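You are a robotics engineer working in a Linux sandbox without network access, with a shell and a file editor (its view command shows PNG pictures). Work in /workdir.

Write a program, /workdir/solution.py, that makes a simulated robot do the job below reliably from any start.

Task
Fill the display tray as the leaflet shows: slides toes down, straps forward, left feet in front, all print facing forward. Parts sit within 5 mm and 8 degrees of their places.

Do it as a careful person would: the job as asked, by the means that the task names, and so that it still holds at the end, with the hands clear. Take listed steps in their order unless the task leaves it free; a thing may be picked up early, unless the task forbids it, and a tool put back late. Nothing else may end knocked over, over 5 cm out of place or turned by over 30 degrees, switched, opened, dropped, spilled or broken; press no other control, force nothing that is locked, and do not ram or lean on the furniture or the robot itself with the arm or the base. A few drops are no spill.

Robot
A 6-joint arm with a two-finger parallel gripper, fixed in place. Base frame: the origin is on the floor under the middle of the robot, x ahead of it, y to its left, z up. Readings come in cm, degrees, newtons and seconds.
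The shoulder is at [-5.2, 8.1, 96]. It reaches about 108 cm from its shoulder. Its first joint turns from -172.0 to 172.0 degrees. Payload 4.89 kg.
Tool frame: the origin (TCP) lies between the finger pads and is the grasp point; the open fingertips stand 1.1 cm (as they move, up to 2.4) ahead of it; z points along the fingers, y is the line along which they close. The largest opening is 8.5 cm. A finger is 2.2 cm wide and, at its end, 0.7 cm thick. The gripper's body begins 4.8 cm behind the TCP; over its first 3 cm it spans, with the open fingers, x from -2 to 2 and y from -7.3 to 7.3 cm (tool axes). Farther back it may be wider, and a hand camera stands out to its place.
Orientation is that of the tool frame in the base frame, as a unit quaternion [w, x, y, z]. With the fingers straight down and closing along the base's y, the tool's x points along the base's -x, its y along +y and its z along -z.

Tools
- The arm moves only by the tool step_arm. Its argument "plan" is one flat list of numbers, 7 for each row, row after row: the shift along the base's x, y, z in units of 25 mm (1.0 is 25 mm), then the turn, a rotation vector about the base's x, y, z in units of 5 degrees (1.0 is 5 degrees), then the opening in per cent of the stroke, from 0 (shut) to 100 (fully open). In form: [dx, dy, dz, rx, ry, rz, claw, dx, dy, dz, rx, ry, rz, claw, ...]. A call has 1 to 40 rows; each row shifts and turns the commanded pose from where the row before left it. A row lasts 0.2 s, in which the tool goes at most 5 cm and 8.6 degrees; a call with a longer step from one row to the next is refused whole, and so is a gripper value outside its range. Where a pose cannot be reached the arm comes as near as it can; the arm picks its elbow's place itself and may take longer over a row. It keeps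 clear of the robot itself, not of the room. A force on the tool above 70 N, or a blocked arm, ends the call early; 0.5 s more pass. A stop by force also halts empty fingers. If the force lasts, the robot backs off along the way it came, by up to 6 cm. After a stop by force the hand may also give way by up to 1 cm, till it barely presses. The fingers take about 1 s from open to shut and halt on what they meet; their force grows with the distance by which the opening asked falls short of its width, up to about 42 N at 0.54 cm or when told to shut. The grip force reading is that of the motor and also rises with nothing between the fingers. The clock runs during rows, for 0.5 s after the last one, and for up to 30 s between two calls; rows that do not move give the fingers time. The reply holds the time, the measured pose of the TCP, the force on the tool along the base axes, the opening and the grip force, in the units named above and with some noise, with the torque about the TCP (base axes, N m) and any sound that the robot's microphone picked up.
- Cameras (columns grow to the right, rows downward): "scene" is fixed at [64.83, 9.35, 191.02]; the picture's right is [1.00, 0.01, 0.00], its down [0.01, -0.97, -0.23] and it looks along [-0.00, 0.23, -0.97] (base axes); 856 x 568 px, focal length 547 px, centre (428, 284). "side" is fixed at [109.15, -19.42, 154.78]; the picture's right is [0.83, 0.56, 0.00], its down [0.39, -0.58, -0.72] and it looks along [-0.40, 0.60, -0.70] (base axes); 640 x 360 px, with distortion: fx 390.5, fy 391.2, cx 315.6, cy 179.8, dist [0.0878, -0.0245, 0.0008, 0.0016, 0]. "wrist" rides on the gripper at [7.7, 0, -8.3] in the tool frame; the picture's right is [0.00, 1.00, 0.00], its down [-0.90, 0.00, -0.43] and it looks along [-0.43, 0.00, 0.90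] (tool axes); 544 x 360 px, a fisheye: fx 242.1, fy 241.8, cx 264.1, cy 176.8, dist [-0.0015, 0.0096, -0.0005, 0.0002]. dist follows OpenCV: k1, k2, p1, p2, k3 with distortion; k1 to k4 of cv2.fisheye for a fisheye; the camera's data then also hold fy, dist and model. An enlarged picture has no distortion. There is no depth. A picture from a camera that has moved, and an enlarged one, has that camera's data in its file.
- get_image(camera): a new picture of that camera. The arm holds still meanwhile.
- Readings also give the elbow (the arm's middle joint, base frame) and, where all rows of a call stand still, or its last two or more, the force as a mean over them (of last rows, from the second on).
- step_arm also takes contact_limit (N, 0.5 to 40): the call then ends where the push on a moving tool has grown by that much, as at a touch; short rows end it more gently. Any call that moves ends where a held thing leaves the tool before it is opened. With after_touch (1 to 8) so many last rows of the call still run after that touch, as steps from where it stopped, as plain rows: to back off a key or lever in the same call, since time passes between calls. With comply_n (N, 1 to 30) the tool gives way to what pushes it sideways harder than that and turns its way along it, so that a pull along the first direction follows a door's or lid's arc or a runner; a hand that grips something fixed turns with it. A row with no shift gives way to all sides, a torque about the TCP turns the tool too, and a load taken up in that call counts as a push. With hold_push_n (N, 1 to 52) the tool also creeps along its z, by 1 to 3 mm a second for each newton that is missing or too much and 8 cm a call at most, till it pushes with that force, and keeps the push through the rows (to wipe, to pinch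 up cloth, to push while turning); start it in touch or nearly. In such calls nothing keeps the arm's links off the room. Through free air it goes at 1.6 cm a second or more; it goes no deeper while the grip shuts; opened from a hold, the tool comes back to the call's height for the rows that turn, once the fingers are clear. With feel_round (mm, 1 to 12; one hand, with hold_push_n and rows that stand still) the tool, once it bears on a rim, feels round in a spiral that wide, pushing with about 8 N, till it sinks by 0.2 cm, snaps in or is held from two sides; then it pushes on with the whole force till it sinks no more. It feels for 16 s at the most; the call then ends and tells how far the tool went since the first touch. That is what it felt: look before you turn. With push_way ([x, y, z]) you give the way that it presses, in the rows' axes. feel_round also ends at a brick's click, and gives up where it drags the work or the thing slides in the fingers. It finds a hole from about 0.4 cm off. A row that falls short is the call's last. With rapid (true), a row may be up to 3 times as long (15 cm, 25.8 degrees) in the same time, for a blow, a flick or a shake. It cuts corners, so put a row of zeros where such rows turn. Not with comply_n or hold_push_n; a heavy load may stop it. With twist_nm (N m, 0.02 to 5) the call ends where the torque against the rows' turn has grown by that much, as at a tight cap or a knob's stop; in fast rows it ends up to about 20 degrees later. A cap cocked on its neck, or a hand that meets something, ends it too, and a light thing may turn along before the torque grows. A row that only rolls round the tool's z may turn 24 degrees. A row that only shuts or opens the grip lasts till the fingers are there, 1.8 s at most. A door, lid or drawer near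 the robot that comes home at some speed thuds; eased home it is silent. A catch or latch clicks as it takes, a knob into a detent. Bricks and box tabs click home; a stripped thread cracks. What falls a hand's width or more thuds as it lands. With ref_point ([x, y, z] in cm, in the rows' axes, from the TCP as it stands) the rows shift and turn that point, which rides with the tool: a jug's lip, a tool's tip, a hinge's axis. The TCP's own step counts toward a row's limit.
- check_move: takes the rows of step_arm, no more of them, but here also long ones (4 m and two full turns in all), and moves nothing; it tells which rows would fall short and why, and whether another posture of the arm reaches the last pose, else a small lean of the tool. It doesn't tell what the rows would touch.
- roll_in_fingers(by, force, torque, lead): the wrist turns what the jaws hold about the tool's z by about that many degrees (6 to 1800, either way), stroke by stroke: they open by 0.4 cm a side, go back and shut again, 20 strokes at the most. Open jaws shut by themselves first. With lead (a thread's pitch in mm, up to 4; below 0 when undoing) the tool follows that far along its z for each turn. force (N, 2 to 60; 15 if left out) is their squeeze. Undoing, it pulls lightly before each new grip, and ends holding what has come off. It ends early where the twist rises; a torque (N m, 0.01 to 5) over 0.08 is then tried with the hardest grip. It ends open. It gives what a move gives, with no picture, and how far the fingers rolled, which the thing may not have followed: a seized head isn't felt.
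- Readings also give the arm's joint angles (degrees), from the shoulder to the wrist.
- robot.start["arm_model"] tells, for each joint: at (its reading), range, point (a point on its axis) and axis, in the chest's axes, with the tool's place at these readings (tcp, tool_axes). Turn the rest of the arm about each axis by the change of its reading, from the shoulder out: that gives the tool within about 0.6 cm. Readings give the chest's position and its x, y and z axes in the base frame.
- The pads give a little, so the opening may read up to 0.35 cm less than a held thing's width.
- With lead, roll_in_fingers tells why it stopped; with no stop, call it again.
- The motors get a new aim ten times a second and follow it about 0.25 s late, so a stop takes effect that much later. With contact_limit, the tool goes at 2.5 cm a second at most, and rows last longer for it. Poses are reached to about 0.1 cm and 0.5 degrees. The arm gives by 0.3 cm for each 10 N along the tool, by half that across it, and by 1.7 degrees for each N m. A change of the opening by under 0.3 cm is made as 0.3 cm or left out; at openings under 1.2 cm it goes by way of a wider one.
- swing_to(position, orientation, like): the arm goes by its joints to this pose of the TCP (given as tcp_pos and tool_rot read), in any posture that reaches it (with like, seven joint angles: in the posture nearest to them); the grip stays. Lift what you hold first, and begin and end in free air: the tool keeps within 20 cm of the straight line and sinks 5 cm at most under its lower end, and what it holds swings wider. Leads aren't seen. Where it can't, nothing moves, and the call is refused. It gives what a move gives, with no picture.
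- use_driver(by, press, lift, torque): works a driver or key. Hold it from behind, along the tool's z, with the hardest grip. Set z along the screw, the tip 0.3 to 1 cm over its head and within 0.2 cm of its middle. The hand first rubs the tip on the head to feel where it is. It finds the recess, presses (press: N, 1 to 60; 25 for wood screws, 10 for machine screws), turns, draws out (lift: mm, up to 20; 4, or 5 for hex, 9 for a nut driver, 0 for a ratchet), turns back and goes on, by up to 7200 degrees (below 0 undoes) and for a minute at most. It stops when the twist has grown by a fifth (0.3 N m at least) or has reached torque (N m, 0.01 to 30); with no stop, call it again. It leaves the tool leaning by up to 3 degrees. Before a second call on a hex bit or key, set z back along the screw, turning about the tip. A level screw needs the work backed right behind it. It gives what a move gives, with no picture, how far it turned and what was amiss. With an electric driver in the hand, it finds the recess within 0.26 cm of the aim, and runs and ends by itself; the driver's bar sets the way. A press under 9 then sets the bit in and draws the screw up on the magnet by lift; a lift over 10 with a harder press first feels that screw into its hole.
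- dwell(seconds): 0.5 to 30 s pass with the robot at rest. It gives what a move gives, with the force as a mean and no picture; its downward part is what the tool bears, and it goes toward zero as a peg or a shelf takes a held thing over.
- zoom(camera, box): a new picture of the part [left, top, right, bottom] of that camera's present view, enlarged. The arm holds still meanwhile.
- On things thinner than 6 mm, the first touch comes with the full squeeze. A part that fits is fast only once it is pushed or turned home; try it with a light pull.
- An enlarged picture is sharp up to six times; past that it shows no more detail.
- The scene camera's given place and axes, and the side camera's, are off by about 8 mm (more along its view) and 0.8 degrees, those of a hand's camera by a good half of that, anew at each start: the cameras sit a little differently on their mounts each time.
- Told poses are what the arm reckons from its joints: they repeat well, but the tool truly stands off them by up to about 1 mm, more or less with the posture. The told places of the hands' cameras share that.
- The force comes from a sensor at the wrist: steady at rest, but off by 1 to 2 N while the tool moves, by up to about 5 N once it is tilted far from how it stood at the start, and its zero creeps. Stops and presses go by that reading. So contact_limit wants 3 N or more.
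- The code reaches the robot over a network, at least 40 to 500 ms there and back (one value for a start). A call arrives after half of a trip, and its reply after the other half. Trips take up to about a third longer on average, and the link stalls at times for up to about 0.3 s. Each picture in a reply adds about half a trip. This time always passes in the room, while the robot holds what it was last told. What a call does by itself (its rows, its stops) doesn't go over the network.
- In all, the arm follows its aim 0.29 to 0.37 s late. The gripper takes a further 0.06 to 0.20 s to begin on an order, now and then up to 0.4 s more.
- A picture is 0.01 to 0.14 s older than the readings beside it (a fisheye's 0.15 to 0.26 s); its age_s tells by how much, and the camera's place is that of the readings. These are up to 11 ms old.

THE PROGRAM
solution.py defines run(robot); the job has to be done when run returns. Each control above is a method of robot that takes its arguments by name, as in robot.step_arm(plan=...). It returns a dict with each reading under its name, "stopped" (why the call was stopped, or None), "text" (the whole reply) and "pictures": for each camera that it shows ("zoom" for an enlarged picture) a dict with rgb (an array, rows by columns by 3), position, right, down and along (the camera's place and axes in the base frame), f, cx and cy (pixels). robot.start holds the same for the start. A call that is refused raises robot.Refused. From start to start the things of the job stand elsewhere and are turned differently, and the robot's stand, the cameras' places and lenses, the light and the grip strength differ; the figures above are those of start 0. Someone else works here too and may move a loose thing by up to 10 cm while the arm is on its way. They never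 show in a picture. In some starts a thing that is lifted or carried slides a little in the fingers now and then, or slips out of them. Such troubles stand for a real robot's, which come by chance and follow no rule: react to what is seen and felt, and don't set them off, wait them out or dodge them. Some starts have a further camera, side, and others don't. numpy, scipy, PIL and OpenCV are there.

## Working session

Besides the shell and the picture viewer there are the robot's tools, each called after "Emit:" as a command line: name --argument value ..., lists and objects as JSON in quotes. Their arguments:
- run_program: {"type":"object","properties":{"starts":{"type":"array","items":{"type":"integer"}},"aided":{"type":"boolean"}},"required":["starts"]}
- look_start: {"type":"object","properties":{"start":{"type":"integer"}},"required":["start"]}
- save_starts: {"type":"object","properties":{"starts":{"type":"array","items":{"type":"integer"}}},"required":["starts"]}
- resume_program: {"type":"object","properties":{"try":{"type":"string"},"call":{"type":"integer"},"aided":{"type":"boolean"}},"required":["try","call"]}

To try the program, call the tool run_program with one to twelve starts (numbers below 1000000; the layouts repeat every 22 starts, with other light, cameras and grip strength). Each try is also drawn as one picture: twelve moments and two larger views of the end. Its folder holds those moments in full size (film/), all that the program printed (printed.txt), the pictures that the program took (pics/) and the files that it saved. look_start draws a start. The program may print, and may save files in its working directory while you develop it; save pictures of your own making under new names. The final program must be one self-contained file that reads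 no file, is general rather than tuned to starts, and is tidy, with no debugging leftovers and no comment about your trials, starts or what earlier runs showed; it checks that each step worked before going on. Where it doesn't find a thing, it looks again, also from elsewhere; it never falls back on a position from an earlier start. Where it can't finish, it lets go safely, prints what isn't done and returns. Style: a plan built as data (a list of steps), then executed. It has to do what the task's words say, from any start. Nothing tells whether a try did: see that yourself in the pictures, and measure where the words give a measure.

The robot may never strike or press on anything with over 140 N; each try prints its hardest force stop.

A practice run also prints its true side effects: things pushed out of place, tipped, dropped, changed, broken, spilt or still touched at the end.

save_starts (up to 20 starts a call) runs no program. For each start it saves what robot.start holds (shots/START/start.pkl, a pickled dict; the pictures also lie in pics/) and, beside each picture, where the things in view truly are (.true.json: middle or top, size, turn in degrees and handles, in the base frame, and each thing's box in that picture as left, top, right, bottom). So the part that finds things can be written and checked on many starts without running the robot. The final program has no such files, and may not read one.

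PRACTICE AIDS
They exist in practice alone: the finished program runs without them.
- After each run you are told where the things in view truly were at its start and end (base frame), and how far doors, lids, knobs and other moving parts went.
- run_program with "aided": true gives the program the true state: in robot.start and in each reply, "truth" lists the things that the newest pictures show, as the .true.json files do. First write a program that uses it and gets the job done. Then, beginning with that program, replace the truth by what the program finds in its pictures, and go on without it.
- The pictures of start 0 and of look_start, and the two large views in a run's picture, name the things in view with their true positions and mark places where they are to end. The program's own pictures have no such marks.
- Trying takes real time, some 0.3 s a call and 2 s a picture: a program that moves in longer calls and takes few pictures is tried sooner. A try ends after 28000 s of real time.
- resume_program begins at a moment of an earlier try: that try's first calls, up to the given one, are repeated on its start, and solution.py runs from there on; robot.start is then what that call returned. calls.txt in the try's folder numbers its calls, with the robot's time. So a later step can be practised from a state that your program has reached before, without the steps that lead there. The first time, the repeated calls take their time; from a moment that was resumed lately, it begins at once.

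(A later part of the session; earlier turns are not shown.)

View /workdir/v/a.png

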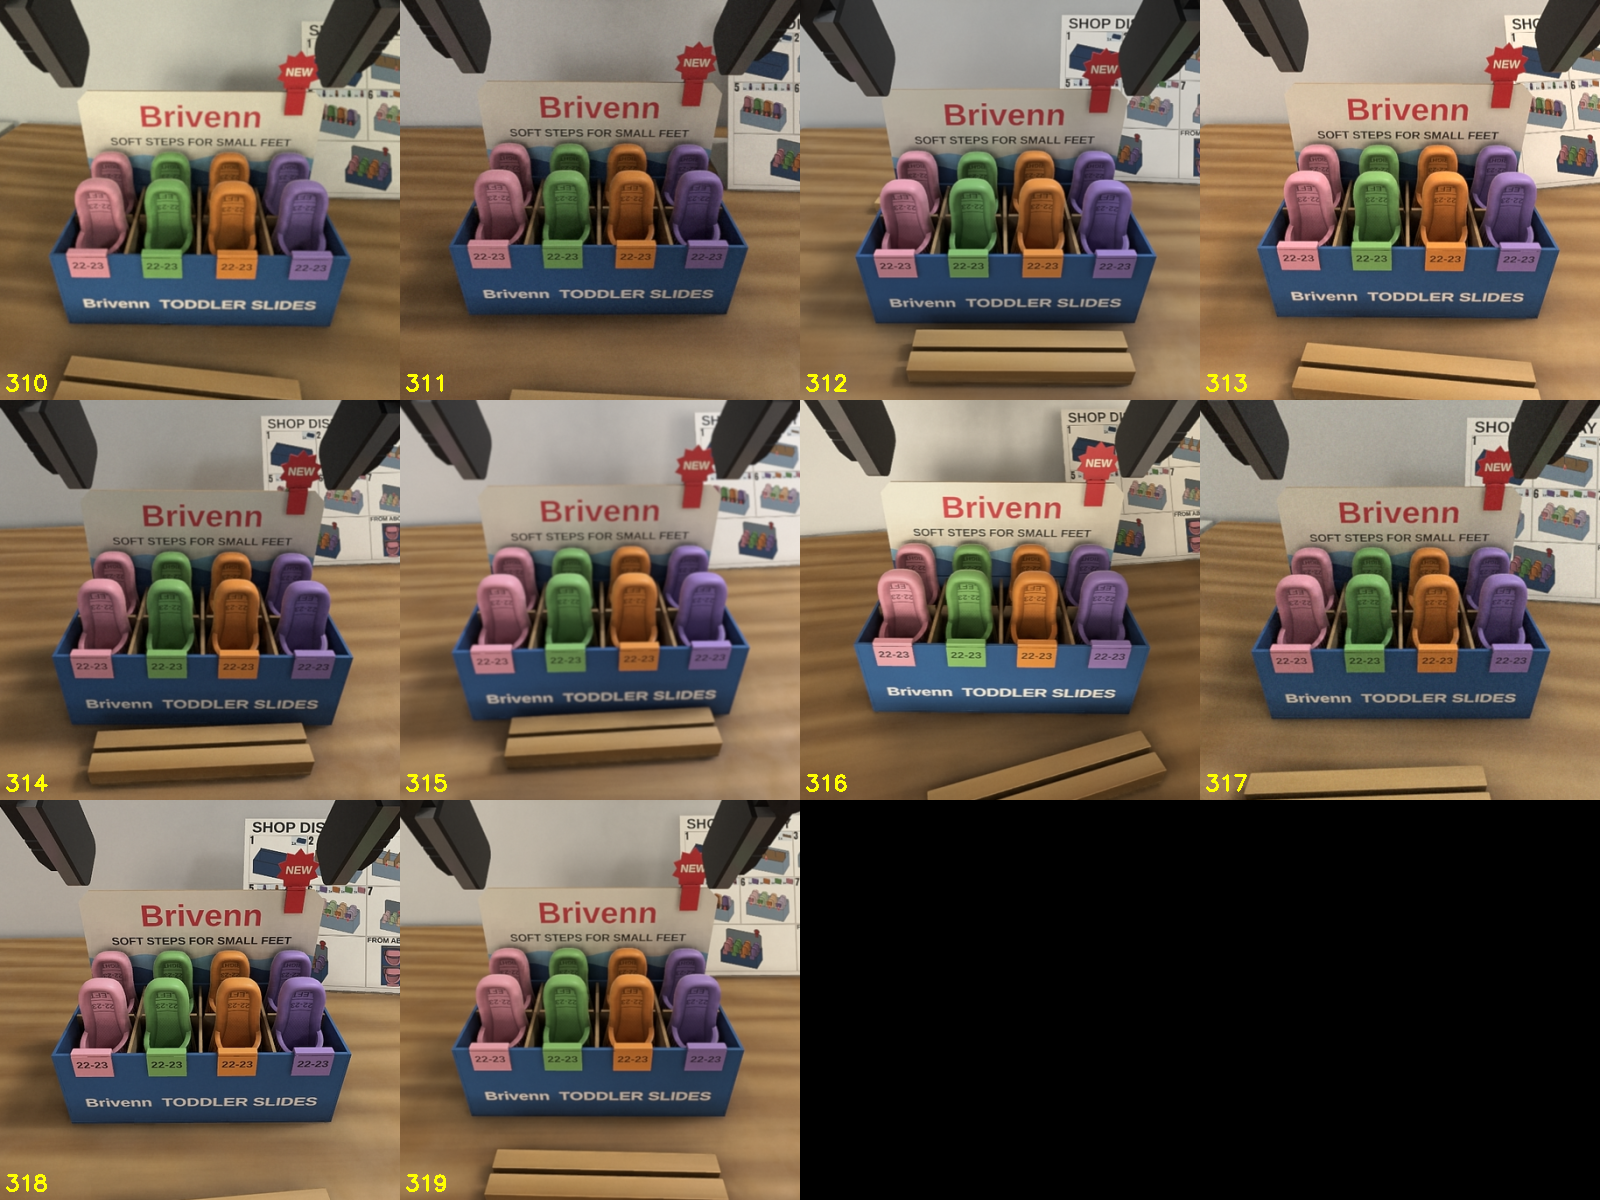

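```bash
cd /workdir && ls runs/079_start314 && head -5 runs/079_start314/calls.txt && cat dev/ev.sh && for s in 310 311 312 313 314 315 316 317 318 319; do echo == $s; grep -i -n "thud\|left the\|slip\|lost\|drop\|refus\|leaves" runs/079_start$s/calls.txt | cut -c1-200 | head; done
```

```text
calls.txt
film
film.png
pics
printed.txt
solution.py
1 0.2 s zoom
2 4.8 s step_arm
3 5.1 s zoom
4 7.8 s step_arm
5 8.2 s zoom
# usage: ev.sh RUN [pattern]
for r in runs/$(printf %03d $1)_start*; do echo "== $r"; grep -E "${2:-TROUBLE|NEAR|LEANT|sight_st|MOVED|STOP.*(tool|force|block)|\]   sits.*False|\]   hunt|\]   best_hold| mend$|FINAL|\]   rest|INJECT|held_side|\]   judge.*False|END|Error}" $r/log.txt | sed 's/advance<_ipart//; s/take<advance//; s/rescue<advance//' | cut -c1-190; done
== 310
== 311
== 312
== 313
== 314
== 315
== 316
== 317
== 318
== 319
```

View /workdir/runs/079_start314/film.png

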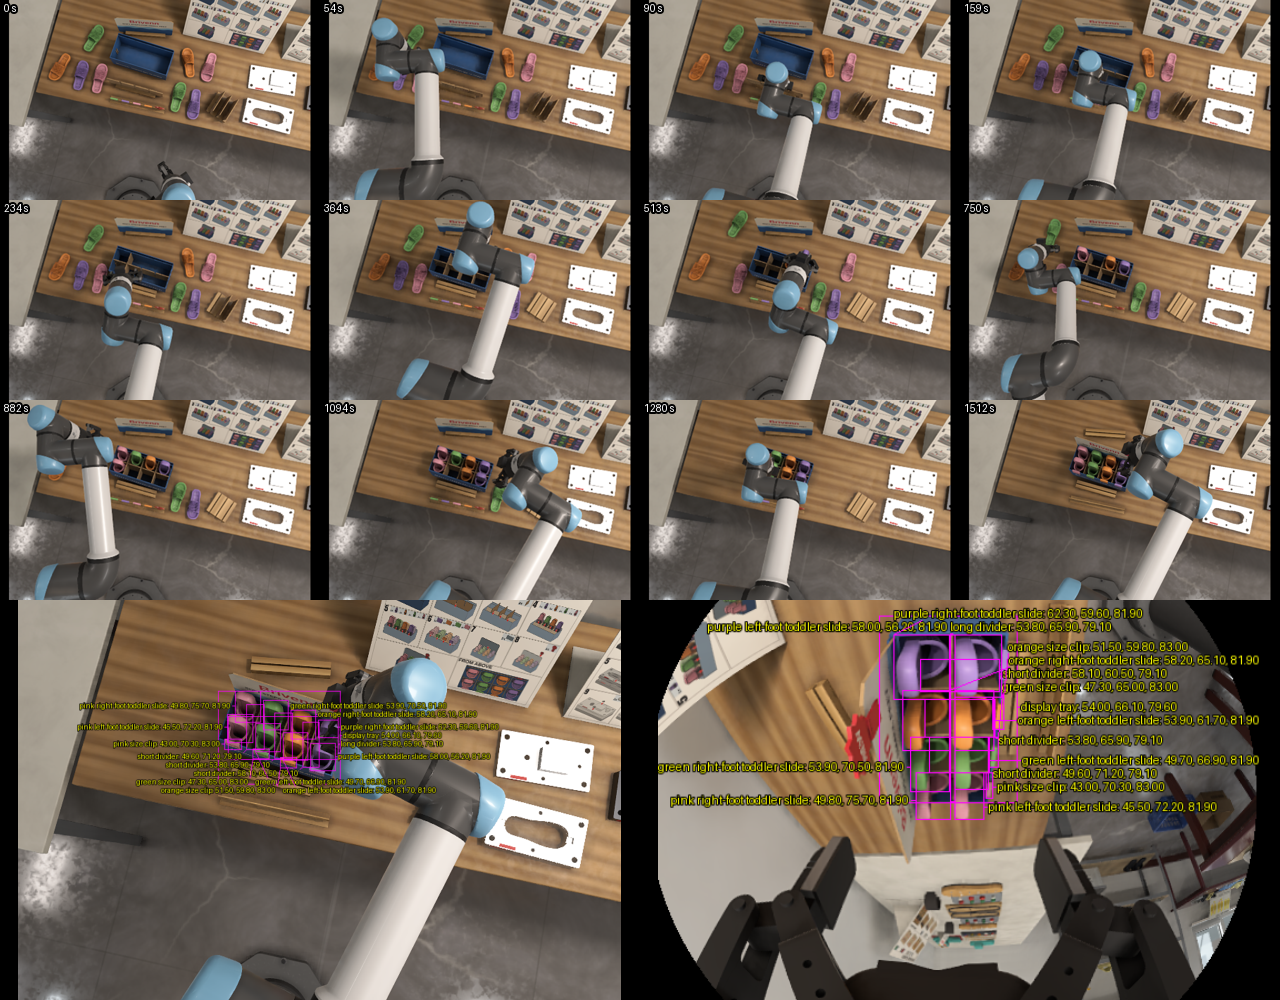

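```bash
cd /workdir && cat src/g_job.py
```

```text
# ----------------------------------------------------------------------------------------- the job

class Job(Cell):
    """The tray, the parts and the steps that fill it."""

    def __init__(self, robot):
        super().__init__(robot)
        self.tray = Tray(self)
        self.unknown = Thing(self, ((-130, -130, 0), (130, 130, 18)))
        self.unknown.locate(shift(z=TABLE))
        self.leaflet = Thing(self, *LEAFLET_BOUNDS)
        self.overview, self.busy_with = [], None
        long_stand, header_stand = (Thing(self, ((-10, -1.8, 0), (10, 1.8, HOLDER_HEIGHT))) for _ in range(2))
        rack = Thing(self, ((-5.6, -5.4, 0), (5.6, 5.4, HOLDER_HEIGHT)))
        rail = Rail(self)
        parts = [LongDivider(self, "long divider", long_stand), Header(self, "header", header_stand),
                 Star(self, "star", rail)]
        parts += [ShortDivider(self, f"{side} short divider", column, rack) for side, column in SHORT_SIDES.items()]
        parts += [Slide(self, f"{colour} {foot} slide", colour, foot) for colour in COLUMNS for foot in FEET]
        parts += [Clip(self, f"{colour} clip", colour, shift(x, WALL / 2 - TRAY_Y, RIM), rail)
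                  for colour, x in COLUMNS.items()]
        self.parts = {part.name: part for part in parts}
        self.plates = Thing(self, PLATES_BOUNDS)

    def find_tray(self):
        for azimuth in (None, 0, 45, 90, -45, -90):
            if azimuth is None:
                view = self.look_overhead()
            else:
                view = self.look_down(SHOULDER + 70 * heading(azimuth) - 22 * Z, 48, 40)
            if self.tray.sight(view) and self.tray.sight(self.look_down(at(self.tray.pose), 48, 40)):
                self.overview = self.tray.calibrate()
            if self.overview:
                return
        raise Trouble("the tray is not to be found")

    def look_round(self, azimuth=0, pitch=12):
        return [self.tray.look(azimuth, pitch, 46, 34, spot=(x, 0, 2)) for x in (30, 0, -30)]

    def lookouts(self, part):
        """Fresh sets of views in which to look for a part."""
        if part.pose is not None:
            yield self.look_about(at(on_table(part.pose)), (0, 10), 35, 42, 28)
        for azimuth, pitch in ((0, 12), (25, 35)):
            self.overview = self.look_round(azimuth, pitch)
            yield self.overview

    def survey(self):
        self.overview += self.look_round()
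        for name in ("header", "long divider", "middle short divider", "star"):
            self.parts[name].stand(self.parts[name].candidates(self.overview)[0])
        behind, yaws = apply(self.tray.pose, (36, 20, 0)), yaw_of(self.tray.pose) + span(-24, 24, 3)
        self.leaflet.locate(scan(self.overview, LEAFLET_PATTERN, behind, 14, yaws, 0.5)[0][1])
        (score, pose), = scan(self.overview, PLATES_PATTERN, apply(self.tray.pose, (52, -6, 0)), 10, yaws, 0.5)
        self.plates.locate(pose if score > 0.3 else None)
        self.unknown.locate(None)
        spots = [(slide, pose) for slide in (self.parts[f"{colour} left slide"] for colour in COLUMNS)
                 for pose in slide.candidates(self.overview)[:2]]
        for slide, pose in sorted(spots, key=lambda spot: -bearing(outward(at(spot[1])))):
            slide.examine(pose)
        rail = self.parts["star"].holder
        _, found, pose = rail.inspect(FRONT)
        rail.locate(pose)
        for colour in COLUMNS:
            self.parts[f"{colour} clip"].locate(found.get(colour, pose) @ shift(z=CLIP_ON_RAIL))

    def bare_spots(self, part):
        """Poses, nearest first, at which a part's footprint lies on bare table."""
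        half, step, centre = 120, 0.5, at(self.tray.pose)
        table = sum(plan_view(self.overview, name, shift(*centre), half, step)[0] for name in ("wood", *COLUMNS))
        taken = cv2.erode(cv2.blur(np.minimum(table, 1).astype(np.float32), (4, 4)), np.ones((4, 4))) < 0.55
        points = centre + step * (grid(range(2 * half + 1), range(2 * half + 1), [half])[:, [1, 0, 2]] - half)
        for box in self.obstacles(part):
            taken |= distance_to(points + 0.5 * Z, [box]).reshape(taken.shape) < 0.6
        spots, place = [], apply(part.pose, part.middle)
        for swing in range(-165, 181, 15):
            yaw = yaw_of(self.tray.pose) + swing
            shape = cv2.boxPoints(((30.5, 30.5), np.divide(part.footprint, step), yaw))
            footprint = cv2.fillConvexPoly(np.zeros((61, 61), np.uint8), np.int32(shape), 1)
            bare = cv2.dilate(taken.astype(np.uint8), footprint, borderValue=1)[::4, ::4] == 0
            spots += [(norm(point - place) + abs(swing) / 8, shift(*point) @ turn(Z, yaw))
                      for point in points.reshape(*taken.shape, 3)[::4, ::4][bare]]
        return [pose for _, pose in sorted(spots, key=lambda item: item[0])]

    def draw_tray_near(self):
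        """Slide the tray toward the robot if the header or the star could not be reached in their places."""
        tray, divider = self.tray, self.parts["long divider"]
        for _ in range(3):
            lack = 0.6 - min(solve_arm(shift(z=part.stages[-1][0][0]) @ part.target @ part.usual.pose)[1]
                             for part in (self.parts["header"], self.parts["star"]))
            if lack <= 0:
                return
            boxes, inward = self.obstacles(tray, divider, divider.holder), bearing(-outward(at(tray.pose)))
            points = apply(tray.pose, tray.points(1.5))
            ways = [(lack + 0.4) / np.cos(np.radians(a)) * heading(inward + a) for a in (0, 12, -12, 24, -24)]
            tray.drag(max(ways, key=lambda way: min(2.5, distance_to(points + way, boxes).min())))
        raise Trouble("the tray stays out of reach")

    def install(self, *names):
        """Put those of these parts in their places that aren't there yet, the easiest first."""
        while waiting := [self.parts[name] for name in names if not self.parts[name].done]:
            if self.busy_with not in waiting or self.busy_with.cramped and not self.busy_with.astray:
                self.busy_with = max(waiting, key=lambda part: part.ease())
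            if not any(self.busy_with.advance() for _ in range(12)):
                raise Trouble("it does not sit well")
            self.busy_with = None

    def review(self):
        """Look over the filled tray, and mark each part that doesn't seem to sit well as not done."""
        left, above, front, right = self.tray.views(((-90, 38), (0, 5), (0, 50), (90, 38)), 35, 21)
        for part in self.parts.values():
            if not isinstance(part, Divider):
                part.judge([left, above, right] if isinstance(part, Slide) else [above, front])

    def persist(self, action, arguments):
        """Do a step of the plan, and take it up again after each trouble. Returns the last trouble if it fails."""
        trouble = None
        for _ in range(TRIES):
            try:
                if trouble:
                    self.recover()
                return action(self, *arguments)
            except Exception as error:
                trouble = f"{self.busy_with.name}: {error}" if self.busy_with else str(error)
        return trouble

    def note_loss(self):
        """Feel whether the fingers still hold their part. If not, it is astray."""
        part = self.held
        if part:
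            with suppress(EmptyHand):
                self.arm.grip(0)
                return
            part.locate(part.pose, astray=True)
        self.arm.grip(max(self.arm.gap, min(self.arm.width + 1.5, STROKE)))

    def recover(self):
        """After a trouble: get clear, and find the tray again."""
        self.note_loss()
        self.arm.follow([drawn_in(pose) for pose in straight(self.arm.pose, shift(z=6) @ self.arm.pose, 1.5)], touch=15)
        if self.unknown.pose is None:
            self.tray.find()

    def give_up(self):
        """Set down whatever the fingers hold, on bare table if it can be, and lift the hand clear."""
        self.note_loss()
        if part := self.held:
            with suppress(Trouble):
                way = next((at(spot) - apply(part.pose, part.middle) for spot in self.bare_spots(part)), np.zeros(3))
                self.travel(drawn_in(shift(*way[:2], 4 - part.height_at(part.pose)) @ self.arm.pose))
            with suppress(Trouble):
                self.lower(shift(z=-part.height_at(part.pose)) @ self.arm.pose)
            part.locate(part.pose)
            self.arm.grip(STROKE)
        with suppress(Trouble):
            self.rise(10)


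TRIES = 9
SHORT_DIVIDERS = [f"{side} short divider" for side in SHORT_SIDES]
RIGHT_FEET = [f"{colour} right slide" for colour in COLUMNS]
LEFT_FEET = [f"{colour} left slide" for colour in COLUMNS]
CLIPS = [f"{colour} clip" for colour in COLUMNS]
PLAN = [
    ("find the tray", Job.find_tray, []),
    ("find the parts", Job.survey, []),
    ("long divider", Job.install, ["long divider"]),
    ("tray within reach", Job.draw_tray_near, []),
    ("short dividers", Job.install, SHORT_DIVIDERS),
    ("right feet in the back row", Job.install, RIGHT_FEET),
    ("left feet in the front row", Job.install, LEFT_FEET),
    ("size clips", Job.install, CLIPS),
    ("header", Job.install, ["header"]),
    ("star", Job.install, ["star"]),
    ("look over the tray", Job.review, []),
    ("put right what has shifted", Job.install, RIGHT_FEET + LEFT_FEET + CLIPS + ["header", "star"]),
]


def run(robot):
    job = Job(robot)
    for number, (_, action, arguments) in enumerate(PLAN):
        if trouble := job.persist(action, arguments):
            job.give_up()
            print(f"Stopped ({trouble}). Not done: {', '.join(step[0] for step in PLAN[number:])}.")
            return
    print("The tray is filled.")
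```

Emit:
run_program --starts '[320,321,322,323,324,325,326,327,328,329,330,331]'

```text
start 320: the program ran to its end; ended at 1420 s after 602 calls; force stops 0; side effects: none; picture: runs/080_start320/film.png
truly, at the start (base frame, cm): display tray middle [44.4, 64.8, 79.6], turned -44.0 degrees; long divider middle [37.5, 56.9, 79.2], turned -43.0 degrees; short divider middle [69.0, 34.1, 79.2], turned 43.0 degrees; short divider middle [71.4, 31.5, 79.2], turned 43.0 degrees; short divider middle [73.8, 28.9, 79.2], turned 43.0 degrees; pink left-foot toddler slide middle [22.2, 71.0, 76.4], turned -42.0 degrees; pink right-foot toddler slide middle [72.9, 47.9, 76.4], turned 135.0 degrees; pink size clip middle [31.6, 52.6, 77.1], turned -47.0 degrees; green left-foot toddler slide middle [50.0, 43.1, 76.4], turned -44.0 degrees; green right-foot toddler slide middle [28.6, 90.2, 76.4], turned -40.0 degrees; green size clip middle [24.1, 60.6, 77.1], turned -47.0 degrees; orange left-foot toddler slide middle [17.2, 95.5, 76.4], turned 119.0 degrees; orange right-foot toddler slide middle [63.8, 55.9, 76.4], turned -53.0 degrees; orange size clip middle [35.3, 48.5, 77.1], turned -47.0 degrees; purple left-foot toddler slide middle [56.6, 36.0, 76.4], turned 130.0 degrees; purple right-foot toddler slide middle [16.1, 76.7, 76.4], turned -42.0 degrees
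truly, at the end (base frame, cm): display tray middle [44.8, 65.2, 79.6], turned -44.0 degrees; long divider middle [44.6, 64.9, 79.1], turned -44.0 degrees; short divider middle [39.7, 69.6, 79.1], turned 46.0 degrees; short divider middle [44.6, 65.0, 79.1], turned 47.0 degrees; short divider middle [49.5, 60.2, 79.1], turned 46.0 degrees; pink left-foot toddler slide middle [35.4, 70.2, 81.9], turned 136.0 degrees; pink right-foot toddler slide middle [39.3, 74.2, 81.9], turned 136.0 degrees; pink size clip middle [33.4, 68.0, 83.0], turned -44.0 degrees; green left-foot toddler slide middle [40.4, 65.3, 81.9], turned 136.0 degrees; green right-foot toddler slide middle [44.3, 69.4, 81.9], turned 136.0 degrees; green size clip middle [38.4, 63.1, 83.0], turned -44.0 degrees; orange left-foot toddler slide middle [45.1, 60.9, 81.9], turned 136.0 degrees; orange right-foot toddler slide middle [49.2, 64.6, 81.8], turned 136.0 degrees; orange size clip middle [43.1, 58.6, 83.0], turned -44.0 degrees; purple left-foot toddler slide middle [50.1, 55.9, 81.9], turned 135.0 degrees; purple right-foot toddler slide middle [53.8, 60.1, 81.9], turned 136.0 degrees
The tray is filled.

start 321: the program ran to its end; ended at 1425 s after 612 calls; force stops 0; side effects: none; picture: runs/080_start321/film.png
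truly, at the start (base frame, cm): display tray middle [56.4, 57.2, 79.6], turned -48.0 degrees; long divider middle [47.3, 48.5, 79.2], turned -32.0 degrees; short divider middle [74.7, 21.8, 79.2], turned 40.0 degrees; short divider middle [77.0, 19.2, 79.2], turned 40.0 degrees; short divider middle [79.2, 16.5, 79.2], turned 40.0 degrees; pink left-foot toddler slide middle [32.5, 60.5, 76.4], turned -49.0 degrees; pink right-foot toddler slide middle [85.6, 38.8, 76.4], turned 124.0 degrees; pink size clip middle [41.4, 41.8, 77.1], turned -50.0 degrees; green left-foot toddler slide middle [61.6, 33.2, 76.4], turned -56.0 degrees; green right-foot toddler slide middle [40.1, 77.0, 76.4], turned -45.0 degrees; green size clip middle [34.4, 50.3, 77.1], turned -50.0 degrees; orange left-foot toddler slide middle [33.7, 85.8, 76.4], turned 144.0 degrees; orange right-foot toddler slide middle [73.3, 46.2, 76.4], turned -41.0 degrees; orange size clip middle [44.9, 37.6, 77.1], turned -50.0 degrees; purple left-foot toddler slide middle [66.5, 24.9, 76.4], turned 137.0 degrees; purple right-foot toddler slide middle [26.7, 66.5, 76.4], turned -47.0 degrees
truly, at the end (base frame, cm): display tray middle [57.3, 57.8, 79.6], turned -49.0 degrees; long divider middle [57.0, 57.6, 79.1], turned -49.0 degrees; short divider middle [52.6, 62.7, 79.1], turned 41.0 degrees; short divider middle [57.0, 57.6, 79.1], turned 40.0 degrees; short divider middle [61.5, 52.4, 79.1], turned 41.0 degrees; pink left-foot toddler slide middle [48.4, 63.6, 81.9], turned 131.0 degrees; pink right-foot toddler slide middle [52.6, 67.3, 81.9], turned 131.0 degrees; pink size clip middle [46.2, 61.5, 83.0], turned -49.0 degrees; green left-foot toddler slide middle [52.8, 58.5, 81.9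], turned 131.0 degrees; green right-foot toddler slide middle [57.0, 62.1, 81.9], turned 131.0 degrees; green size clip middle [50.6, 56.4, 83.0], turned -49.0 degrees; orange left-foot toddler slide middle [57.2, 53.1, 81.9], turned 126.0 degrees; orange right-foot toddler slide middle [61.4, 57.0, 81.9], turned 130.0 degrees; orange size clip middle [54.9, 51.4, 83.0], turned -49.0 degrees; purple left-foot toddler slide middle [61.7, 48.1, 81.8], turned 131.0 degrees; purple right-foot toddler slide middle [65.9, 51.9, 81.9], turned 131.0 degrees
The tray is filled.

start 322: the program ran to its end; ended at 1382 s after 535 calls; force stops 0; side effects: none; picture: runs/080_start322/film.png
truly, at the start (base frame, cm): display tray middle [58.2, 64.6, 79.6], turned -45.0 degrees; long divider middle [49.6, 55.3, 79.2], turned -36.0 degrees; short divider middle [85.2, 34.4, 79.2], turned 18.0 degrees; short divider middle [86.3, 31.1, 79.2], turned 18.0 degrees; short divider middle [87.4, 27.8, 79.2], turned 18.0 degrees; pink left-foot toddler slide middle [33.0, 69.3, 76.4], turned -43.0 degrees; pink right-foot toddler slide middle [81.3, 47.2, 76.4], turned 135.0 degrees; pink size clip middle [42.0, 49.7, 77.1], turned -46.0 degrees; green left-foot toddler slide middle [60.9, 38.5, 76.4], turned -54.0 degrees; green right-foot toddler slide middle [44.5, 91.7, 76.4], turned -55.0 degrees; green size clip middle [34.5, 57.7, 77.1], turned -46.0 degrees; orange left-foot toddler slide middle [31.2, 93.1, 76.4], turned 143.0 degrees; orange right-foot toddler slide middle [75.9, 52.6, 76.4], turned -44.0 degrees; orange size clip middle [45.8, 45.7, 77.1], turned -46.0 degrees; purple left-foot toddler slide middle [66.8, 31.4, 76.4], turned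 139.0 degrees; purple right-foot toddler slide middle [25.3, 73.6, 76.4], turned -49.0 degrees
truly, at the end (base frame, cm): display tray middle [57.0, 63.3, 79.6], turned -46.0 degrees; long divider middle [56.8, 63.2, 79.1], turned -46.0 degrees; short divider middle [52.1, 68.1, 79.1], turned 44.0 degrees; short divider middle [56.7, 63.2, 79.1], turned 44.0 degrees; short divider middle [61.4, 58.3, 79.1], turned 44.0 degrees; pink left-foot toddler slide middle [47.8, 68.7, 81.8], turned 134.0 degrees; pink right-foot toddler slide middle [51.9, 72.5, 81.9], turned 134.0 degrees; pink size clip middle [45.7, 66.5, 83.0], turned -46.0 degrees; green left-foot toddler slide middle [52.6, 63.8, 81.9], turned 134.0 degrees; green right-foot toddler slide middle [56.5, 67.6, 81.9], turned 132.0 degrees; green size clip middle [50.5, 61.6, 83.0], turned -46.0 degrees; orange left-foot toddler slide middle [57.3, 58.9, 81.9], turned 134.0 degrees; orange right-foot toddler slide middle [61.2, 62.8, 81.9], turned 134.0 degrees; orange size clip middle [55.0, 56.8, 83.0], turned -46.0 degrees; purple left-foot toddler slide middle [61.9, 54.1, 81.8], turned 134.0 degrees; purple right-foot toddler slide middle [66.0, 57.9, 81.9], turned 134.0 degrees
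The tray is filled.

start 323: the program ran to its end; ended at 1636 s after 617 calls; force stops 0; side effects: none; picture: runs/080_start323/film.png
truly, at the start (base frame, cm): display tray middle [65.1, 62.0, 79.6], turned -44.0 degrees; long divider middle [55.0, 56.2, 79.2], turned -39.0 degrees; short divider middle [84.1, 30.5, 79.2], turned 33.0 degrees; short divider middle [86.0, 27.6, 79.2], turned 33.0 degrees; short divider middle [87.9, 24.7, 79.2], turned 33.0 degrees; pink left-foot toddler slide middle [40.0, 67.5, 76.4], turned -42.0 degrees; pink right-foot toddler slide middle [89.9, 47.6, 76.4], turned 125.0 degrees; pink size clip middle [48.3, 47.9, 77.1], turned -45.0 degrees; green left-foot toddler slide middle [69.2, 39.8, 76.4], turned -48.0 degrees; green right-foot toddler slide middle [45.7, 85.9, 76.4], turned -36.0 degrees; green size clip middle [40.5, 55.6, 77.1], turned -45.0 degrees; orange left-foot toddler slide middle [28.5, 83.4, 76.4], turned 149.0 degrees; orange right-foot toddler slide middle [81.3, 51.6, 76.4], turned -43.0 degrees; orange size clip middle [52.3, 44.1, 77.1], turned -45.0 degrees; purple left-foot toddler slide middle [73.4, 31.9, 76.4], turned 134.0 degrees; purple right-foot toddler slide middle [33.0, 71.9, 76.4], turned -45.0 degrees
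truly, at the end (base frame, cm): display tray middle [60.4, 59.6, 79.6], turned -47.0 degrees; long divider middle [60.3, 59.3, 79.1], turned -47.0 degrees; short divider middle [55.6, 64.3, 79.1], turned 43.0 degrees; short divider middle [60.3, 59.3, 79.1], turned 43.0 degrees; short divider middle [64.9, 54.4, 79.1], turned 43.0 degrees; pink left-foot toddler slide middle [51.4, 65.0, 81.9], turned 133.0 degrees; pink right-foot toddler slide middle [55.6, 68.7, 81.9], turned 133.0 degrees; pink size clip middle [49.2, 62.9, 83.0], turned -47.0 degrees; green left-foot toddler slide middle [56.0, 60.1, 81.9], turned 133.0 degrees; green right-foot toddler slide middle [60.0, 63.9, 81.9], turned 133.0 degrees; green size clip middle [53.8, 58.0, 83.0], turned -47.0 degrees; orange left-foot toddler slide middle [60.9, 54.9, 81.9], turned 133.0 degrees; orange right-foot toddler slide middle [64.6, 59.1, 81.9], turned 132.0 degrees; orange size clip middle [58.5, 53.0, 83.0], turned -47.0 degrees; purple left-foot toddler slide middle [65.3, 50.2, 81.9], turned 133.0 degrees; purple right-foot toddler slide middle [69.3, 54.0, 81.9], turned 133.0 degrees
The tray is filled.

start 324: the program ran to its end; ended at 1352 s after 563 calls; force stops 0; side effects: none; picture: runs/080_start324/film.png
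truly, at the start (base frame, cm): display tray middle [54.8, 52.8, 79.6], turned -48.0 degrees; long divider middle [43.5, 44.3, 79.2], turned -49.0 degrees; short divider middle [72.1, 16.4, 79.2], turned 45.0 degrees; short divider middle [74.5, 13.9, 79.2], turned 45.0 degrees; short divider middle [77.0, 11.4, 79.2], turned 45.0 degrees; pink left-foot toddler slide middle [28.2, 55.9, 76.4], turned -44.0 degrees; pink right-foot toddler slide middle [80.2, 32.2, 76.4], turned 117.0 degrees; pink size clip middle [38.6, 38.5, 77.1], turned -46.0 degrees; green left-foot toddler slide middle [56.8, 26.1, 76.4], turned -45.0 degrees; green right-foot toddler slide middle [47.0, 84.2, 76.4], turned -14.0 degrees; green size clip middle [31.0, 46.5, 77.1], turned -46.0 degrees; orange left-foot toddler slide middle [16.2, 74.3, 76.4], turned 132.0 degrees; orange right-foot toddler slide middle [73.5, 43.4, 76.4], turned -39.0 degrees; orange size clip middle [42.4, 34.5, 77.1], turned -46.0 degrees; purple left-foot toddler slide middle [65.1, 19.6, 76.4], turned 135.0 degrees; purple right-foot toddler slide middle [23.8, 64.0, 76.4], turned -37.0 degrees
truly, at the end (base frame, cm): display tray middle [55.4, 53.0, 79.6], turned -48.0 degrees; long divider middle [55.1, 52.8, 79.1], turned -48.0 degrees; short divider middle [50.6, 57.9, 79.1], turned 41.0 degrees; short divider middle [55.1, 52.8, 79.1], turned 42.0 degrees; short divider middle [59.7, 47.7, 79.1], turned 42.0 degrees; pink left-foot toddler slide middle [46.5, 58.6, 81.9], turned 132.0 degrees; pink right-foot toddler slide middle [50.6, 62.3, 81.9], turned 132.0 degrees; pink size clip middle [44.2, 56.6, 83.0], turned -48.0 degrees; green left-foot toddler slide middle [51.2, 53.4, 81.9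], turned 132.0 degrees; green right-foot toddler slide middle [55.2, 57.2, 81.9], turned 132.0 degrees; green size clip middle [48.7, 51.5, 83.0], turned -48.0 degrees; orange left-foot toddler slide middle [55.4, 48.6, 81.9], turned 132.0 degrees; orange right-foot toddler slide middle [59.6, 52.2, 81.9], turned 132.0 degrees; orange size clip middle [53.2, 46.5, 83.0], turned -48.0 degrees; purple left-foot toddler slide middle [59.9, 43.5, 81.9], turned 132.0 degrees; purple right-foot toddler slide middle [64.1, 47.2, 81.9], turned 132.0 degrees
The tray is filled.

start 325: the program ran to its end; ended at 1483 s after 559 calls; force stops 0; side effects: none; picture: runs/080_start325/film.png
truly, at the start (base frame, cm): display tray middle [41.9, 63.8, 79.6], turned -41.0 degrees; long divider middle [32.9, 52.5, 79.2], turned -42.0 degrees; short divider middle [68.1, 29.5, 79.2], turned 37.0 degrees; short divider middle [70.2, 26.8, 79.2], turned 37.0 degrees; short divider middle [72.3, 24.0, 79.2], turned 37.0 degrees; pink left-foot toddler slide middle [17.4, 65.9, 76.4], turned -45.0 degrees; pink right-foot toddler slide middle [71.7, 47.1, 76.4], turned 134.0 degrees; pink size clip middle [28.4, 46.5, 77.1], turned -43.0 degrees; green left-foot toddler slide middle [48.3, 39.0, 76.4], turned -45.0 degrees; green right-foot toddler slide middle [29.5, 93.4, 76.4], turned -52.0 degrees; green size clip middle [20.4, 54.1, 77.1], turned -43.0 degrees; orange left-foot toddler slide middle [11.9, 90.1, 76.4], turned 149.0 degrees; orange right-foot toddler slide middle [62.0, 53.3, 76.4], turned -59.0 degrees; orange size clip middle [32.5, 42.8, 77.1], turned -43.0 degrees; purple left-foot toddler slide middle [59.3, 34.9, 76.4], turned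 126.0 degrees; purple right-foot toddler slide middle [11.6, 73.0, 76.4], turned -50.0 degrees
truly, at the end (base frame, cm): display tray middle [42.6, 64.3, 79.6], turned -41.0 degrees; long divider middle [42.4, 64.1, 79.1], turned -41.0 degrees; short divider middle [37.3, 68.6, 79.1], turned 48.0 degrees; short divider middle [42.4, 64.1, 79.1], turned 48.0 degrees; short divider middle [47.5, 59.6, 79.1], turned 49.0 degrees; pink left-foot toddler slide middle [33.2, 68.8, 81.9], turned 139.0 degrees; pink right-foot toddler slide middle [36.7, 73.1, 81.9], turned 139.0 degrees; pink size clip middle [31.0, 66.6, 83.0], turned -41.0 degrees; green left-foot toddler slide middle [38.3, 64.3, 81.9], turned 138.0 degrees; green right-foot toddler slide middle [41.9, 68.5, 81.9], turned 139.0 degrees; green size clip middle [36.2, 62.1, 83.0], turned -41.0 degrees; orange left-foot toddler slide middle [43.2, 59.9, 81.9], turned 139.0 degrees; orange right-foot toddler slide middle [46.9, 64.0, 81.9], turned 139.0 degrees; orange size clip middle [41.2, 57.6, 83.0], turned -41.0 degrees; purple left-foot toddler slide middle [48.1, 55.5, 81.8], turned 139.0 degrees; purple right-foot toddler slide middle [51.9, 59.5, 81.9], turned 138.0 degrees
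The tray is filled.

start 326: the program ran to its end; ended at 1540 s after 676 calls; force stops 0; side effects: none; picture: runs/080_start326/film.png
truly, at the start (base frame, cm): display tray middle [50.8, 57.2, 79.6], turned -44.0 degrees; long divider middle [39.6, 46.7, 79.2], turned -51.0 degrees; short divider middle [71.2, 22.0, 79.2], turned 69.0 degrees; short divider middle [74.4, 20.8, 79.2], turned 69.0 degrees; short divider middle [77.7, 19.6, 79.2], turned 69.0 degrees; pink left-foot toddler slide middle [27.2, 62.4, 76.4], turned -43.0 degrees; pink right-foot toddler slide middle [75.8, 41.6, 76.4], turned 136.0 degrees; pink size clip middle [34.0, 41.8, 77.1], turned -48.0 degrees; green left-foot toddler slide middle [54.3, 32.7, 76.4], turned -35.0 degrees; green right-foot toddler slide middle [37.3, 81.2, 76.4], turned -49.0 degrees; green size clip middle [26.6, 50.0, 77.1], turned -48.0 degrees; orange left-foot toddler slide middle [24.9, 88.0, 76.4], turned 133.0 degrees; orange right-foot toddler slide middle [69.4, 48.1, 76.4], turned -44.0 degrees; orange size clip middle [37.7, 37.7, 77.1], turned -48.0 degrees; purple left-foot toddler slide middle [62.6, 27.9, 76.4], turned 137.0 degrees; purple right-foot toddler slide middle [21.1, 68.6, 76.4], turned -47.0 degrees
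truly, at the end (base frame, cm): display tray middle [52.3, 59.3, 79.6], turned -42.0 degrees; long divider middle [52.0, 59.1, 79.1], turned -42.0 degrees; short divider middle [47.0, 63.7, 79.1], turned 48.0 degrees; short divider middle [52.0, 59.2, 79.1], turned 48.0 degrees; short divider middle [57.1, 54.6, 79.1], turned 48.0 degrees; pink left-foot toddler slide middle [42.9, 63.9, 81.9], turned 138.0 degrees; pink right-foot toddler slide middle [46.6, 68.0, 81.9], turned 138.0 degrees; pink size clip middle [40.8, 61.7, 83.0], turned -42.0 degrees; green left-foot toddler slide middle [48.0, 59.4, 81.9], turned 138.0 degrees; green right-foot toddler slide middle [51.5, 63.6, 81.9], turned 138.0 degrees; green size clip middle [45.8, 57.1, 83.0], turned -42.0 degrees; orange left-foot toddler slide middle [52.9, 54.9, 81.9], turned 138.0 degrees; orange right-foot toddler slide middle [56.6, 59.0, 81.9], turned 138.0 degrees; orange size clip middle [50.8, 52.7, 83.0], turned -42.0 degrees; purple left-foot toddler slide middle [58.0, 50.3, 81.9], turned 138.0 degrees; purple right-foot toddler slide middle [61.6, 54.4, 81.9], turned 138.0 degrees
The tray is filled.

start 327: the program ran to its end; ended at 1281 s after 531 calls; force stops 0; side effects: none; picture: runs/080_start327/film.png
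truly, at the start (base frame, cm): display tray middle [52.0, 60.1, 79.6], turned -46.0 degrees; long divider middle [45.0, 49.6, 79.2], turned -36.0 degrees; short divider middle [75.0, 26.3, 79.2], turned 36.0 degrees; short divider middle [77.1, 23.5, 79.2], turned 36.0 degrees; short divider middle [79.2, 20.7, 79.2], turned 36.0 degrees; pink left-foot toddler slide middle [31.3, 68.1, 76.4], turned -43.0 degrees; pink right-foot toddler slide middle [77.1, 41.7, 76.4], turned 131.0 degrees; pink size clip middle [37.8, 44.2, 77.1], turned -42.0 degrees; green left-foot toddler slide middle [58.0, 35.3, 76.4], turned -49.0 degrees; green right-foot toddler slide middle [45.0, 86.3, 76.4], turned -55.0 degrees; green size clip middle [29.6, 51.6, 77.1], turned -42.0 degrees; orange left-foot toddler slide middle [16.4, 80.0, 76.4], turned 119.0 degrees; orange right-foot toddler slide middle [69.6, 48.0, 76.4], turned -56.0 degrees; orange size clip middle [41.9, 40.6, 77.1], turned -42.0 degrees; purple left-foot toddler slide middle [64.3, 29.0, 76.4], turned 139.0 degrees; purple right-foot toddler slide middle [22.0, 70.5, 76.4], turned -47.0 degrees
truly, at the end (base frame, cm): display tray middle [52.2, 60.3, 79.6], turned -46.0 degrees; long divider middle [52.0, 60.1, 79.1], turned -46.0 degrees; short divider middle [47.3, 64.9, 79.1], turned 43.0 degrees; short divider middle [51.9, 60.1, 79.1], turned 44.0 degrees; short divider middle [56.7, 55.2, 79.1], turned 44.0 degrees; pink left-foot toddler slide middle [43.0, 65.7, 81.9], turned 134.0 degrees; pink right-foot toddler slide middle [47.2, 69.3, 81.9], turned 134.0 degrees; pink size clip middle [40.8, 63.6, 83.0], turned -46.0 degrees; green left-foot toddler slide middle [47.8, 60.7, 81.9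], turned 134.0 degrees; green right-foot toddler slide middle [51.7, 64.6, 81.9], turned 134.0 degrees; green size clip middle [45.5, 58.6, 83.0], turned -46.0 degrees; orange left-foot toddler slide middle [52.5, 55.8, 81.9], turned 134.0 degrees; orange right-foot toddler slide middle [56.3, 59.8, 81.9], turned 135.0 degrees; orange size clip middle [50.2, 53.8, 83.0], turned -46.0 degrees; purple left-foot toddler slide middle [57.1, 51.0, 81.9], turned 134.0 degrees; purple right-foot toddler slide middle [61.2, 54.8, 81.9], turned 134.0 degrees
The tray is filled.

start 328: the program ran to its end; ended at 1227 s after 524 calls; force stops 0; side effects: none; picture: runs/080_start328/film.png
truly, at the start (base frame, cm): display tray middle [60.2, 52.9, 79.6], turned -41.0 degrees; long divider middle [50.7, 45.5, 79.2], turned -52.0 degrees; short divider middle [79.8, 17.8, 79.2], turned 67.0 degrees; short divider middle [83.1, 16.4, 79.2], turned 67.0 degrees; short divider middle [86.3, 15.1, 79.2], turned 67.0 degrees; pink left-foot toddler slide middle [37.4, 58.2, 76.4], turned -46.0 degrees; pink right-foot toddler slide middle [84.4, 35.5, 76.4], turned 129.0 degrees; pink size clip middle [46.5, 40.3, 77.1], turned -46.0 degrees; green left-foot toddler slide middle [65.0, 29.2, 76.4], turned -40.0 degrees; green right-foot toddler slide middle [50.5, 73.4, 76.4], turned -60.0 degrees; green size clip middle [38.9, 48.3, 77.1], turned -46.0 degrees; orange left-foot toddler slide middle [37.5, 86.1, 76.4], turned 121.0 degrees; orange right-foot toddler slide middle [77.4, 41.7, 76.4], turned -41.0 degrees; orange size clip middle [50.3, 36.3, 77.1], turned -46.0 degrees; purple left-foot toddler slide middle [71.7, 23.0, 76.4], turned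 141.0 degrees; purple right-foot toddler slide middle [30.3, 62.9, 76.4], turned -41.0 degrees
truly, at the end (base frame, cm): display tray middle [60.5, 53.2, 79.6], turned -41.0 degrees; long divider middle [60.3, 53.0, 79.1], turned -41.0 degrees; short divider middle [55.2, 57.5, 79.1], turned 49.0 degrees; short divider middle [60.3, 53.0, 79.1], turned 49.0 degrees; short divider middle [65.4, 48.4, 79.1], turned 49.0 degrees; pink left-foot toddler slide middle [51.0, 57.7, 81.9], turned 139.0 degrees; pink right-foot toddler slide middle [54.6, 62.0, 81.9], turned 139.0 degrees; pink size clip middle [48.9, 55.5, 83.0], turned -41.0 degrees; green left-foot toddler slide middle [56.0, 53.3, 81.9], turned 139.0 degrees; green right-foot toddler slide middle [59.7, 57.3, 81.8], turned 139.0 degrees; green size clip middle [54.0, 51.0, 83.0], turned -41.0 degrees; orange left-foot toddler slide middle [61.1, 48.8, 81.9], turned 139.0 degrees; orange right-foot toddler slide middle [64.8, 53.0, 81.9], turned 139.0 degrees; orange size clip middle [59.1, 46.5, 83.0], turned -41.0 degrees; purple left-foot toddler slide middle [66.2, 44.3, 81.9], turned 138.0 degrees; purple right-foot toddler slide middle [69.8, 48.3, 81.9], turned 139.0 degrees
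The tray is filled.

start 329: the program ran to its end; ended at 1332 s after 523 calls; force stops 0; side effects: none; picture: runs/080_start329/film.png
truly, at the start (base frame, cm): display tray middle [47.7, 54.9, 79.6], turned -46.0 degrees; long divider middle [38.7, 47.3, 79.2], turned -46.0 degrees; short divider middle [63.8, 16.1, 79.2], turned 51.0 degrees; short divider middle [66.5, 13.9, 79.2], turned 51.0 degrees; short divider middle [69.2, 11.7, 79.2], turned 51.0 degrees; pink left-foot toddler slide middle [24.9, 59.9, 76.4], turned -39.0 degrees; pink right-foot toddler slide middle [76.1, 37.4, 76.4], turned 147.0 degrees; pink size clip middle [35.3, 42.6, 77.1], turned -46.0 degrees; green left-foot toddler slide middle [54.8, 34.8, 76.4], turned -46.0 degrees; green right-foot toddler slide middle [39.1, 86.0, 76.4], turned -44.0 degrees; green size clip middle [27.7, 50.5, 77.1], turned -46.0 degrees; orange left-foot toddler slide middle [15.6, 81.5, 76.4], turned 130.0 degrees; orange right-foot toddler slide middle [69.1, 45.3, 76.4], turned -45.0 degrees; orange size clip middle [39.1, 38.6, 77.1], turned -46.0 degrees; purple left-foot toddler slide middle [57.6, 25.7, 76.4], turned 139.0 degrees; purple right-foot toddler slide middle [23.1, 72.0, 76.4], turned -45.0 degrees
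truly, at the end (base frame, cm): display tray middle [47.8, 55.2, 79.6], turned -46.0 degrees; long divider middle [47.6, 55.0, 79.1], turned -46.0 degrees; short divider middle [42.9, 59.8, 79.1], turned 43.0 degrees; short divider middle [47.6, 55.0, 79.1], turned 44.0 degrees; short divider middle [52.3, 50.1, 79.1], turned 44.0 degrees; pink left-foot toddler slide middle [38.7, 60.5, 81.9], turned 134.0 degrees; pink right-foot toddler slide middle [42.6, 64.4, 81.9], turned 134.0 degrees; pink size clip middle [36.5, 58.3, 83.0], turned -46.0 degrees; green left-foot toddler slide middle [43.4, 55.7, 81.9], turned 134.0 degrees; green right-foot toddler slide middle [47.4, 59.5, 81.9], turned 134.0 degrees; green size clip middle [41.3, 53.5, 83.0], turned -46.0 degrees; orange left-foot toddler slide middle [48.2, 50.8, 81.9], turned 134.0 degrees; orange right-foot toddler slide middle [51.9, 54.8, 81.9], turned 134.0 degrees; orange size clip middle [45.9, 48.7, 83.0], turned -46.0 degrees; purple left-foot toddler slide middle [52.8, 45.9, 81.9], turned 134.0 degrees; purple right-foot toddler slide middle [56.9, 49.7, 81.9], turned 134.0 degrees
The tray is filled.

start 330: the program ran to its end; ended at 1377 s after 551 calls; force stops 0; side effects: none; picture: runs/080_start330/film.png
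truly, at the start (base frame, cm): display tray middle [60.0, 50.8, 79.6], turned -43.0 degrees; long divider middle [50.3, 44.6, 79.2], turned -38.0 degrees; short divider middle [83.5, 18.4, 79.2], turned 31.0 degrees; short divider middle [85.3, 15.4, 79.2], turned 31.0 degrees; short divider middle [87.1, 12.4, 79.2], turned 31.0 degrees; pink left-foot toddler slide middle [36.2, 56.3, 76.4], turned -45.0 degrees; pink right-foot toddler slide middle [91.7, 37.1, 76.4], turned 102.0 degrees; pink size clip middle [45.1, 38.8, 77.1], turned -45.0 degrees; green left-foot toddler slide middle [65.6, 27.8, 76.4], turned -46.0 degrees; green right-foot toddler slide middle [47.6, 83.7, 76.4], turned -33.0 degrees; green size clip middle [37.3, 46.7, 77.1], turned -45.0 degrees; orange left-foot toddler slide middle [32.3, 85.0, 76.4], turned 142.0 degrees; orange right-foot toddler slide middle [77.4, 40.0, 76.4], turned -50.0 degrees; orange size clip middle [48.9, 34.9, 77.1], turned -45.0 degrees; purple left-foot toddler slide middle [76.1, 25.1, 76.4], turned 134.0 degrees; purple right-foot toddler slide middle [30.3, 63.4, 76.4], turned -50.0 degrees
truly, at the end (base frame, cm): display tray middle [61.1, 52.0, 79.6], turned -42.0 degrees; long divider middle [60.8, 51.8, 79.1], turned -42.0 degrees; short divider middle [55.8, 56.4, 79.1], turned 48.0 degrees; short divider middle [60.8, 51.8, 79.1], turned 47.0 degrees; short divider middle [65.8, 47.2, 79.1], turned 48.0 degrees; pink left-foot toddler slide middle [51.7, 56.7, 81.9], turned 137.0 degrees; pink right-foot toddler slide middle [55.3, 60.9, 81.9], turned 138.0 degrees; pink size clip middle [49.6, 54.4, 83.0], turned -42.0 degrees; green left-foot toddler slide middle [56.7, 52.1, 81.9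], turned 138.0 degrees; green right-foot toddler slide middle [60.5, 56.1, 81.9], turned 137.0 degrees; green size clip middle [54.6, 49.8, 83.0], turned -42.0 degrees; orange left-foot toddler slide middle [61.7, 47.5, 81.9], turned 138.0 degrees; orange right-foot toddler slide middle [65.2, 51.7, 81.9], turned 136.0 degrees; orange size clip middle [59.5, 45.4, 83.0], turned -42.0 degrees; purple left-foot toddler slide middle [66.7, 42.9, 81.9], turned 137.0 degrees; purple right-foot toddler slide middle [70.4, 47.0, 81.9], turned 137.0 degrees
The tray is filled.

start 331: the program ran to its end; ended at 1215 s after 532 calls; force stops 0; side effects: none; picture: runs/080_start331/film.png
truly, at the start (base frame, cm): display tray middle [55.4, 55.3, 79.6], turned -40.0 degrees; long divider middle [47.4, 47.1, 79.2], turned -42.0 degrees; short divider middle [80.2, 26.5, 79.2], turned 35.0 degrees; short divider middle [82.3, 23.7, 79.2], turned 35.0 degrees; short divider middle [84.3, 20.8, 79.2], turned 35.0 degrees; pink left-foot toddler slide middle [31.5, 58.6, 76.4], turned -42.0 degrees; pink right-foot toddler slide middle [80.7, 39.0, 76.4], turned 141.0 degrees; pink size clip middle [42.2, 41.6, 77.1], turned -49.0 degrees; green left-foot toddler slide middle [61.4, 31.1, 76.4], turned -44.0 degrees; green right-foot toddler slide middle [52.2, 84.3, 76.4], turned -37.0 degrees; green size clip middle [34.9, 49.9, 77.1], turned -49.0 degrees; orange left-foot toddler slide middle [32.7, 84.6, 76.4], turned 123.0 degrees; orange right-foot toddler slide middle [74.2, 44.5, 76.4], turned -43.0 degrees; orange size clip middle [45.8, 37.5, 77.1], turned -49.0 degrees; purple left-foot toddler slide middle [68.6, 26.2, 76.4], turned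 136.0 degrees; purple right-foot toddler slide middle [25.0, 66.2, 76.4], turned -47.0 degrees
truly, at the end (base frame, cm): display tray middle [55.9, 55.9, 79.6], turned -41.0 degrees; long divider middle [55.7, 55.7, 79.1], turned -41.0 degrees; short divider middle [50.6, 60.2, 79.1], turned 49.0 degrees; short divider middle [55.7, 55.7, 79.1], turned 49.0 degrees; short divider middle [60.8, 51.2, 79.1], turned 49.0 degrees; pink left-foot toddler slide middle [46.4, 60.5, 81.9], turned 139.0 degrees; pink right-foot toddler slide middle [50.0, 64.7, 81.9], turned 139.0 degrees; pink size clip middle [44.3, 58.2, 83.0], turned -41.0 degrees; green left-foot toddler slide middle [51.4, 56.0, 81.9], turned 139.0 degrees; green right-foot toddler slide middle [55.0, 60.2, 81.9], turned 139.0 degrees; green size clip middle [49.4, 53.7, 83.0], turned -41.0 degrees; orange left-foot toddler slide middle [56.4, 51.6, 81.9], turned 139.0 degrees; orange right-foot toddler slide middle [60.0, 55.7, 81.9], turned 137.0 degrees; orange size clip middle [54.5, 49.2, 83.0], turned -41.0 degrees; purple left-foot toddler slide middle [61.6, 46.9, 81.9], turned 138.0 degrees; purple right-foot toddler slide middle [65.2, 51.3, 81.9], turned 139.0 degrees
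The tray is filled.
```

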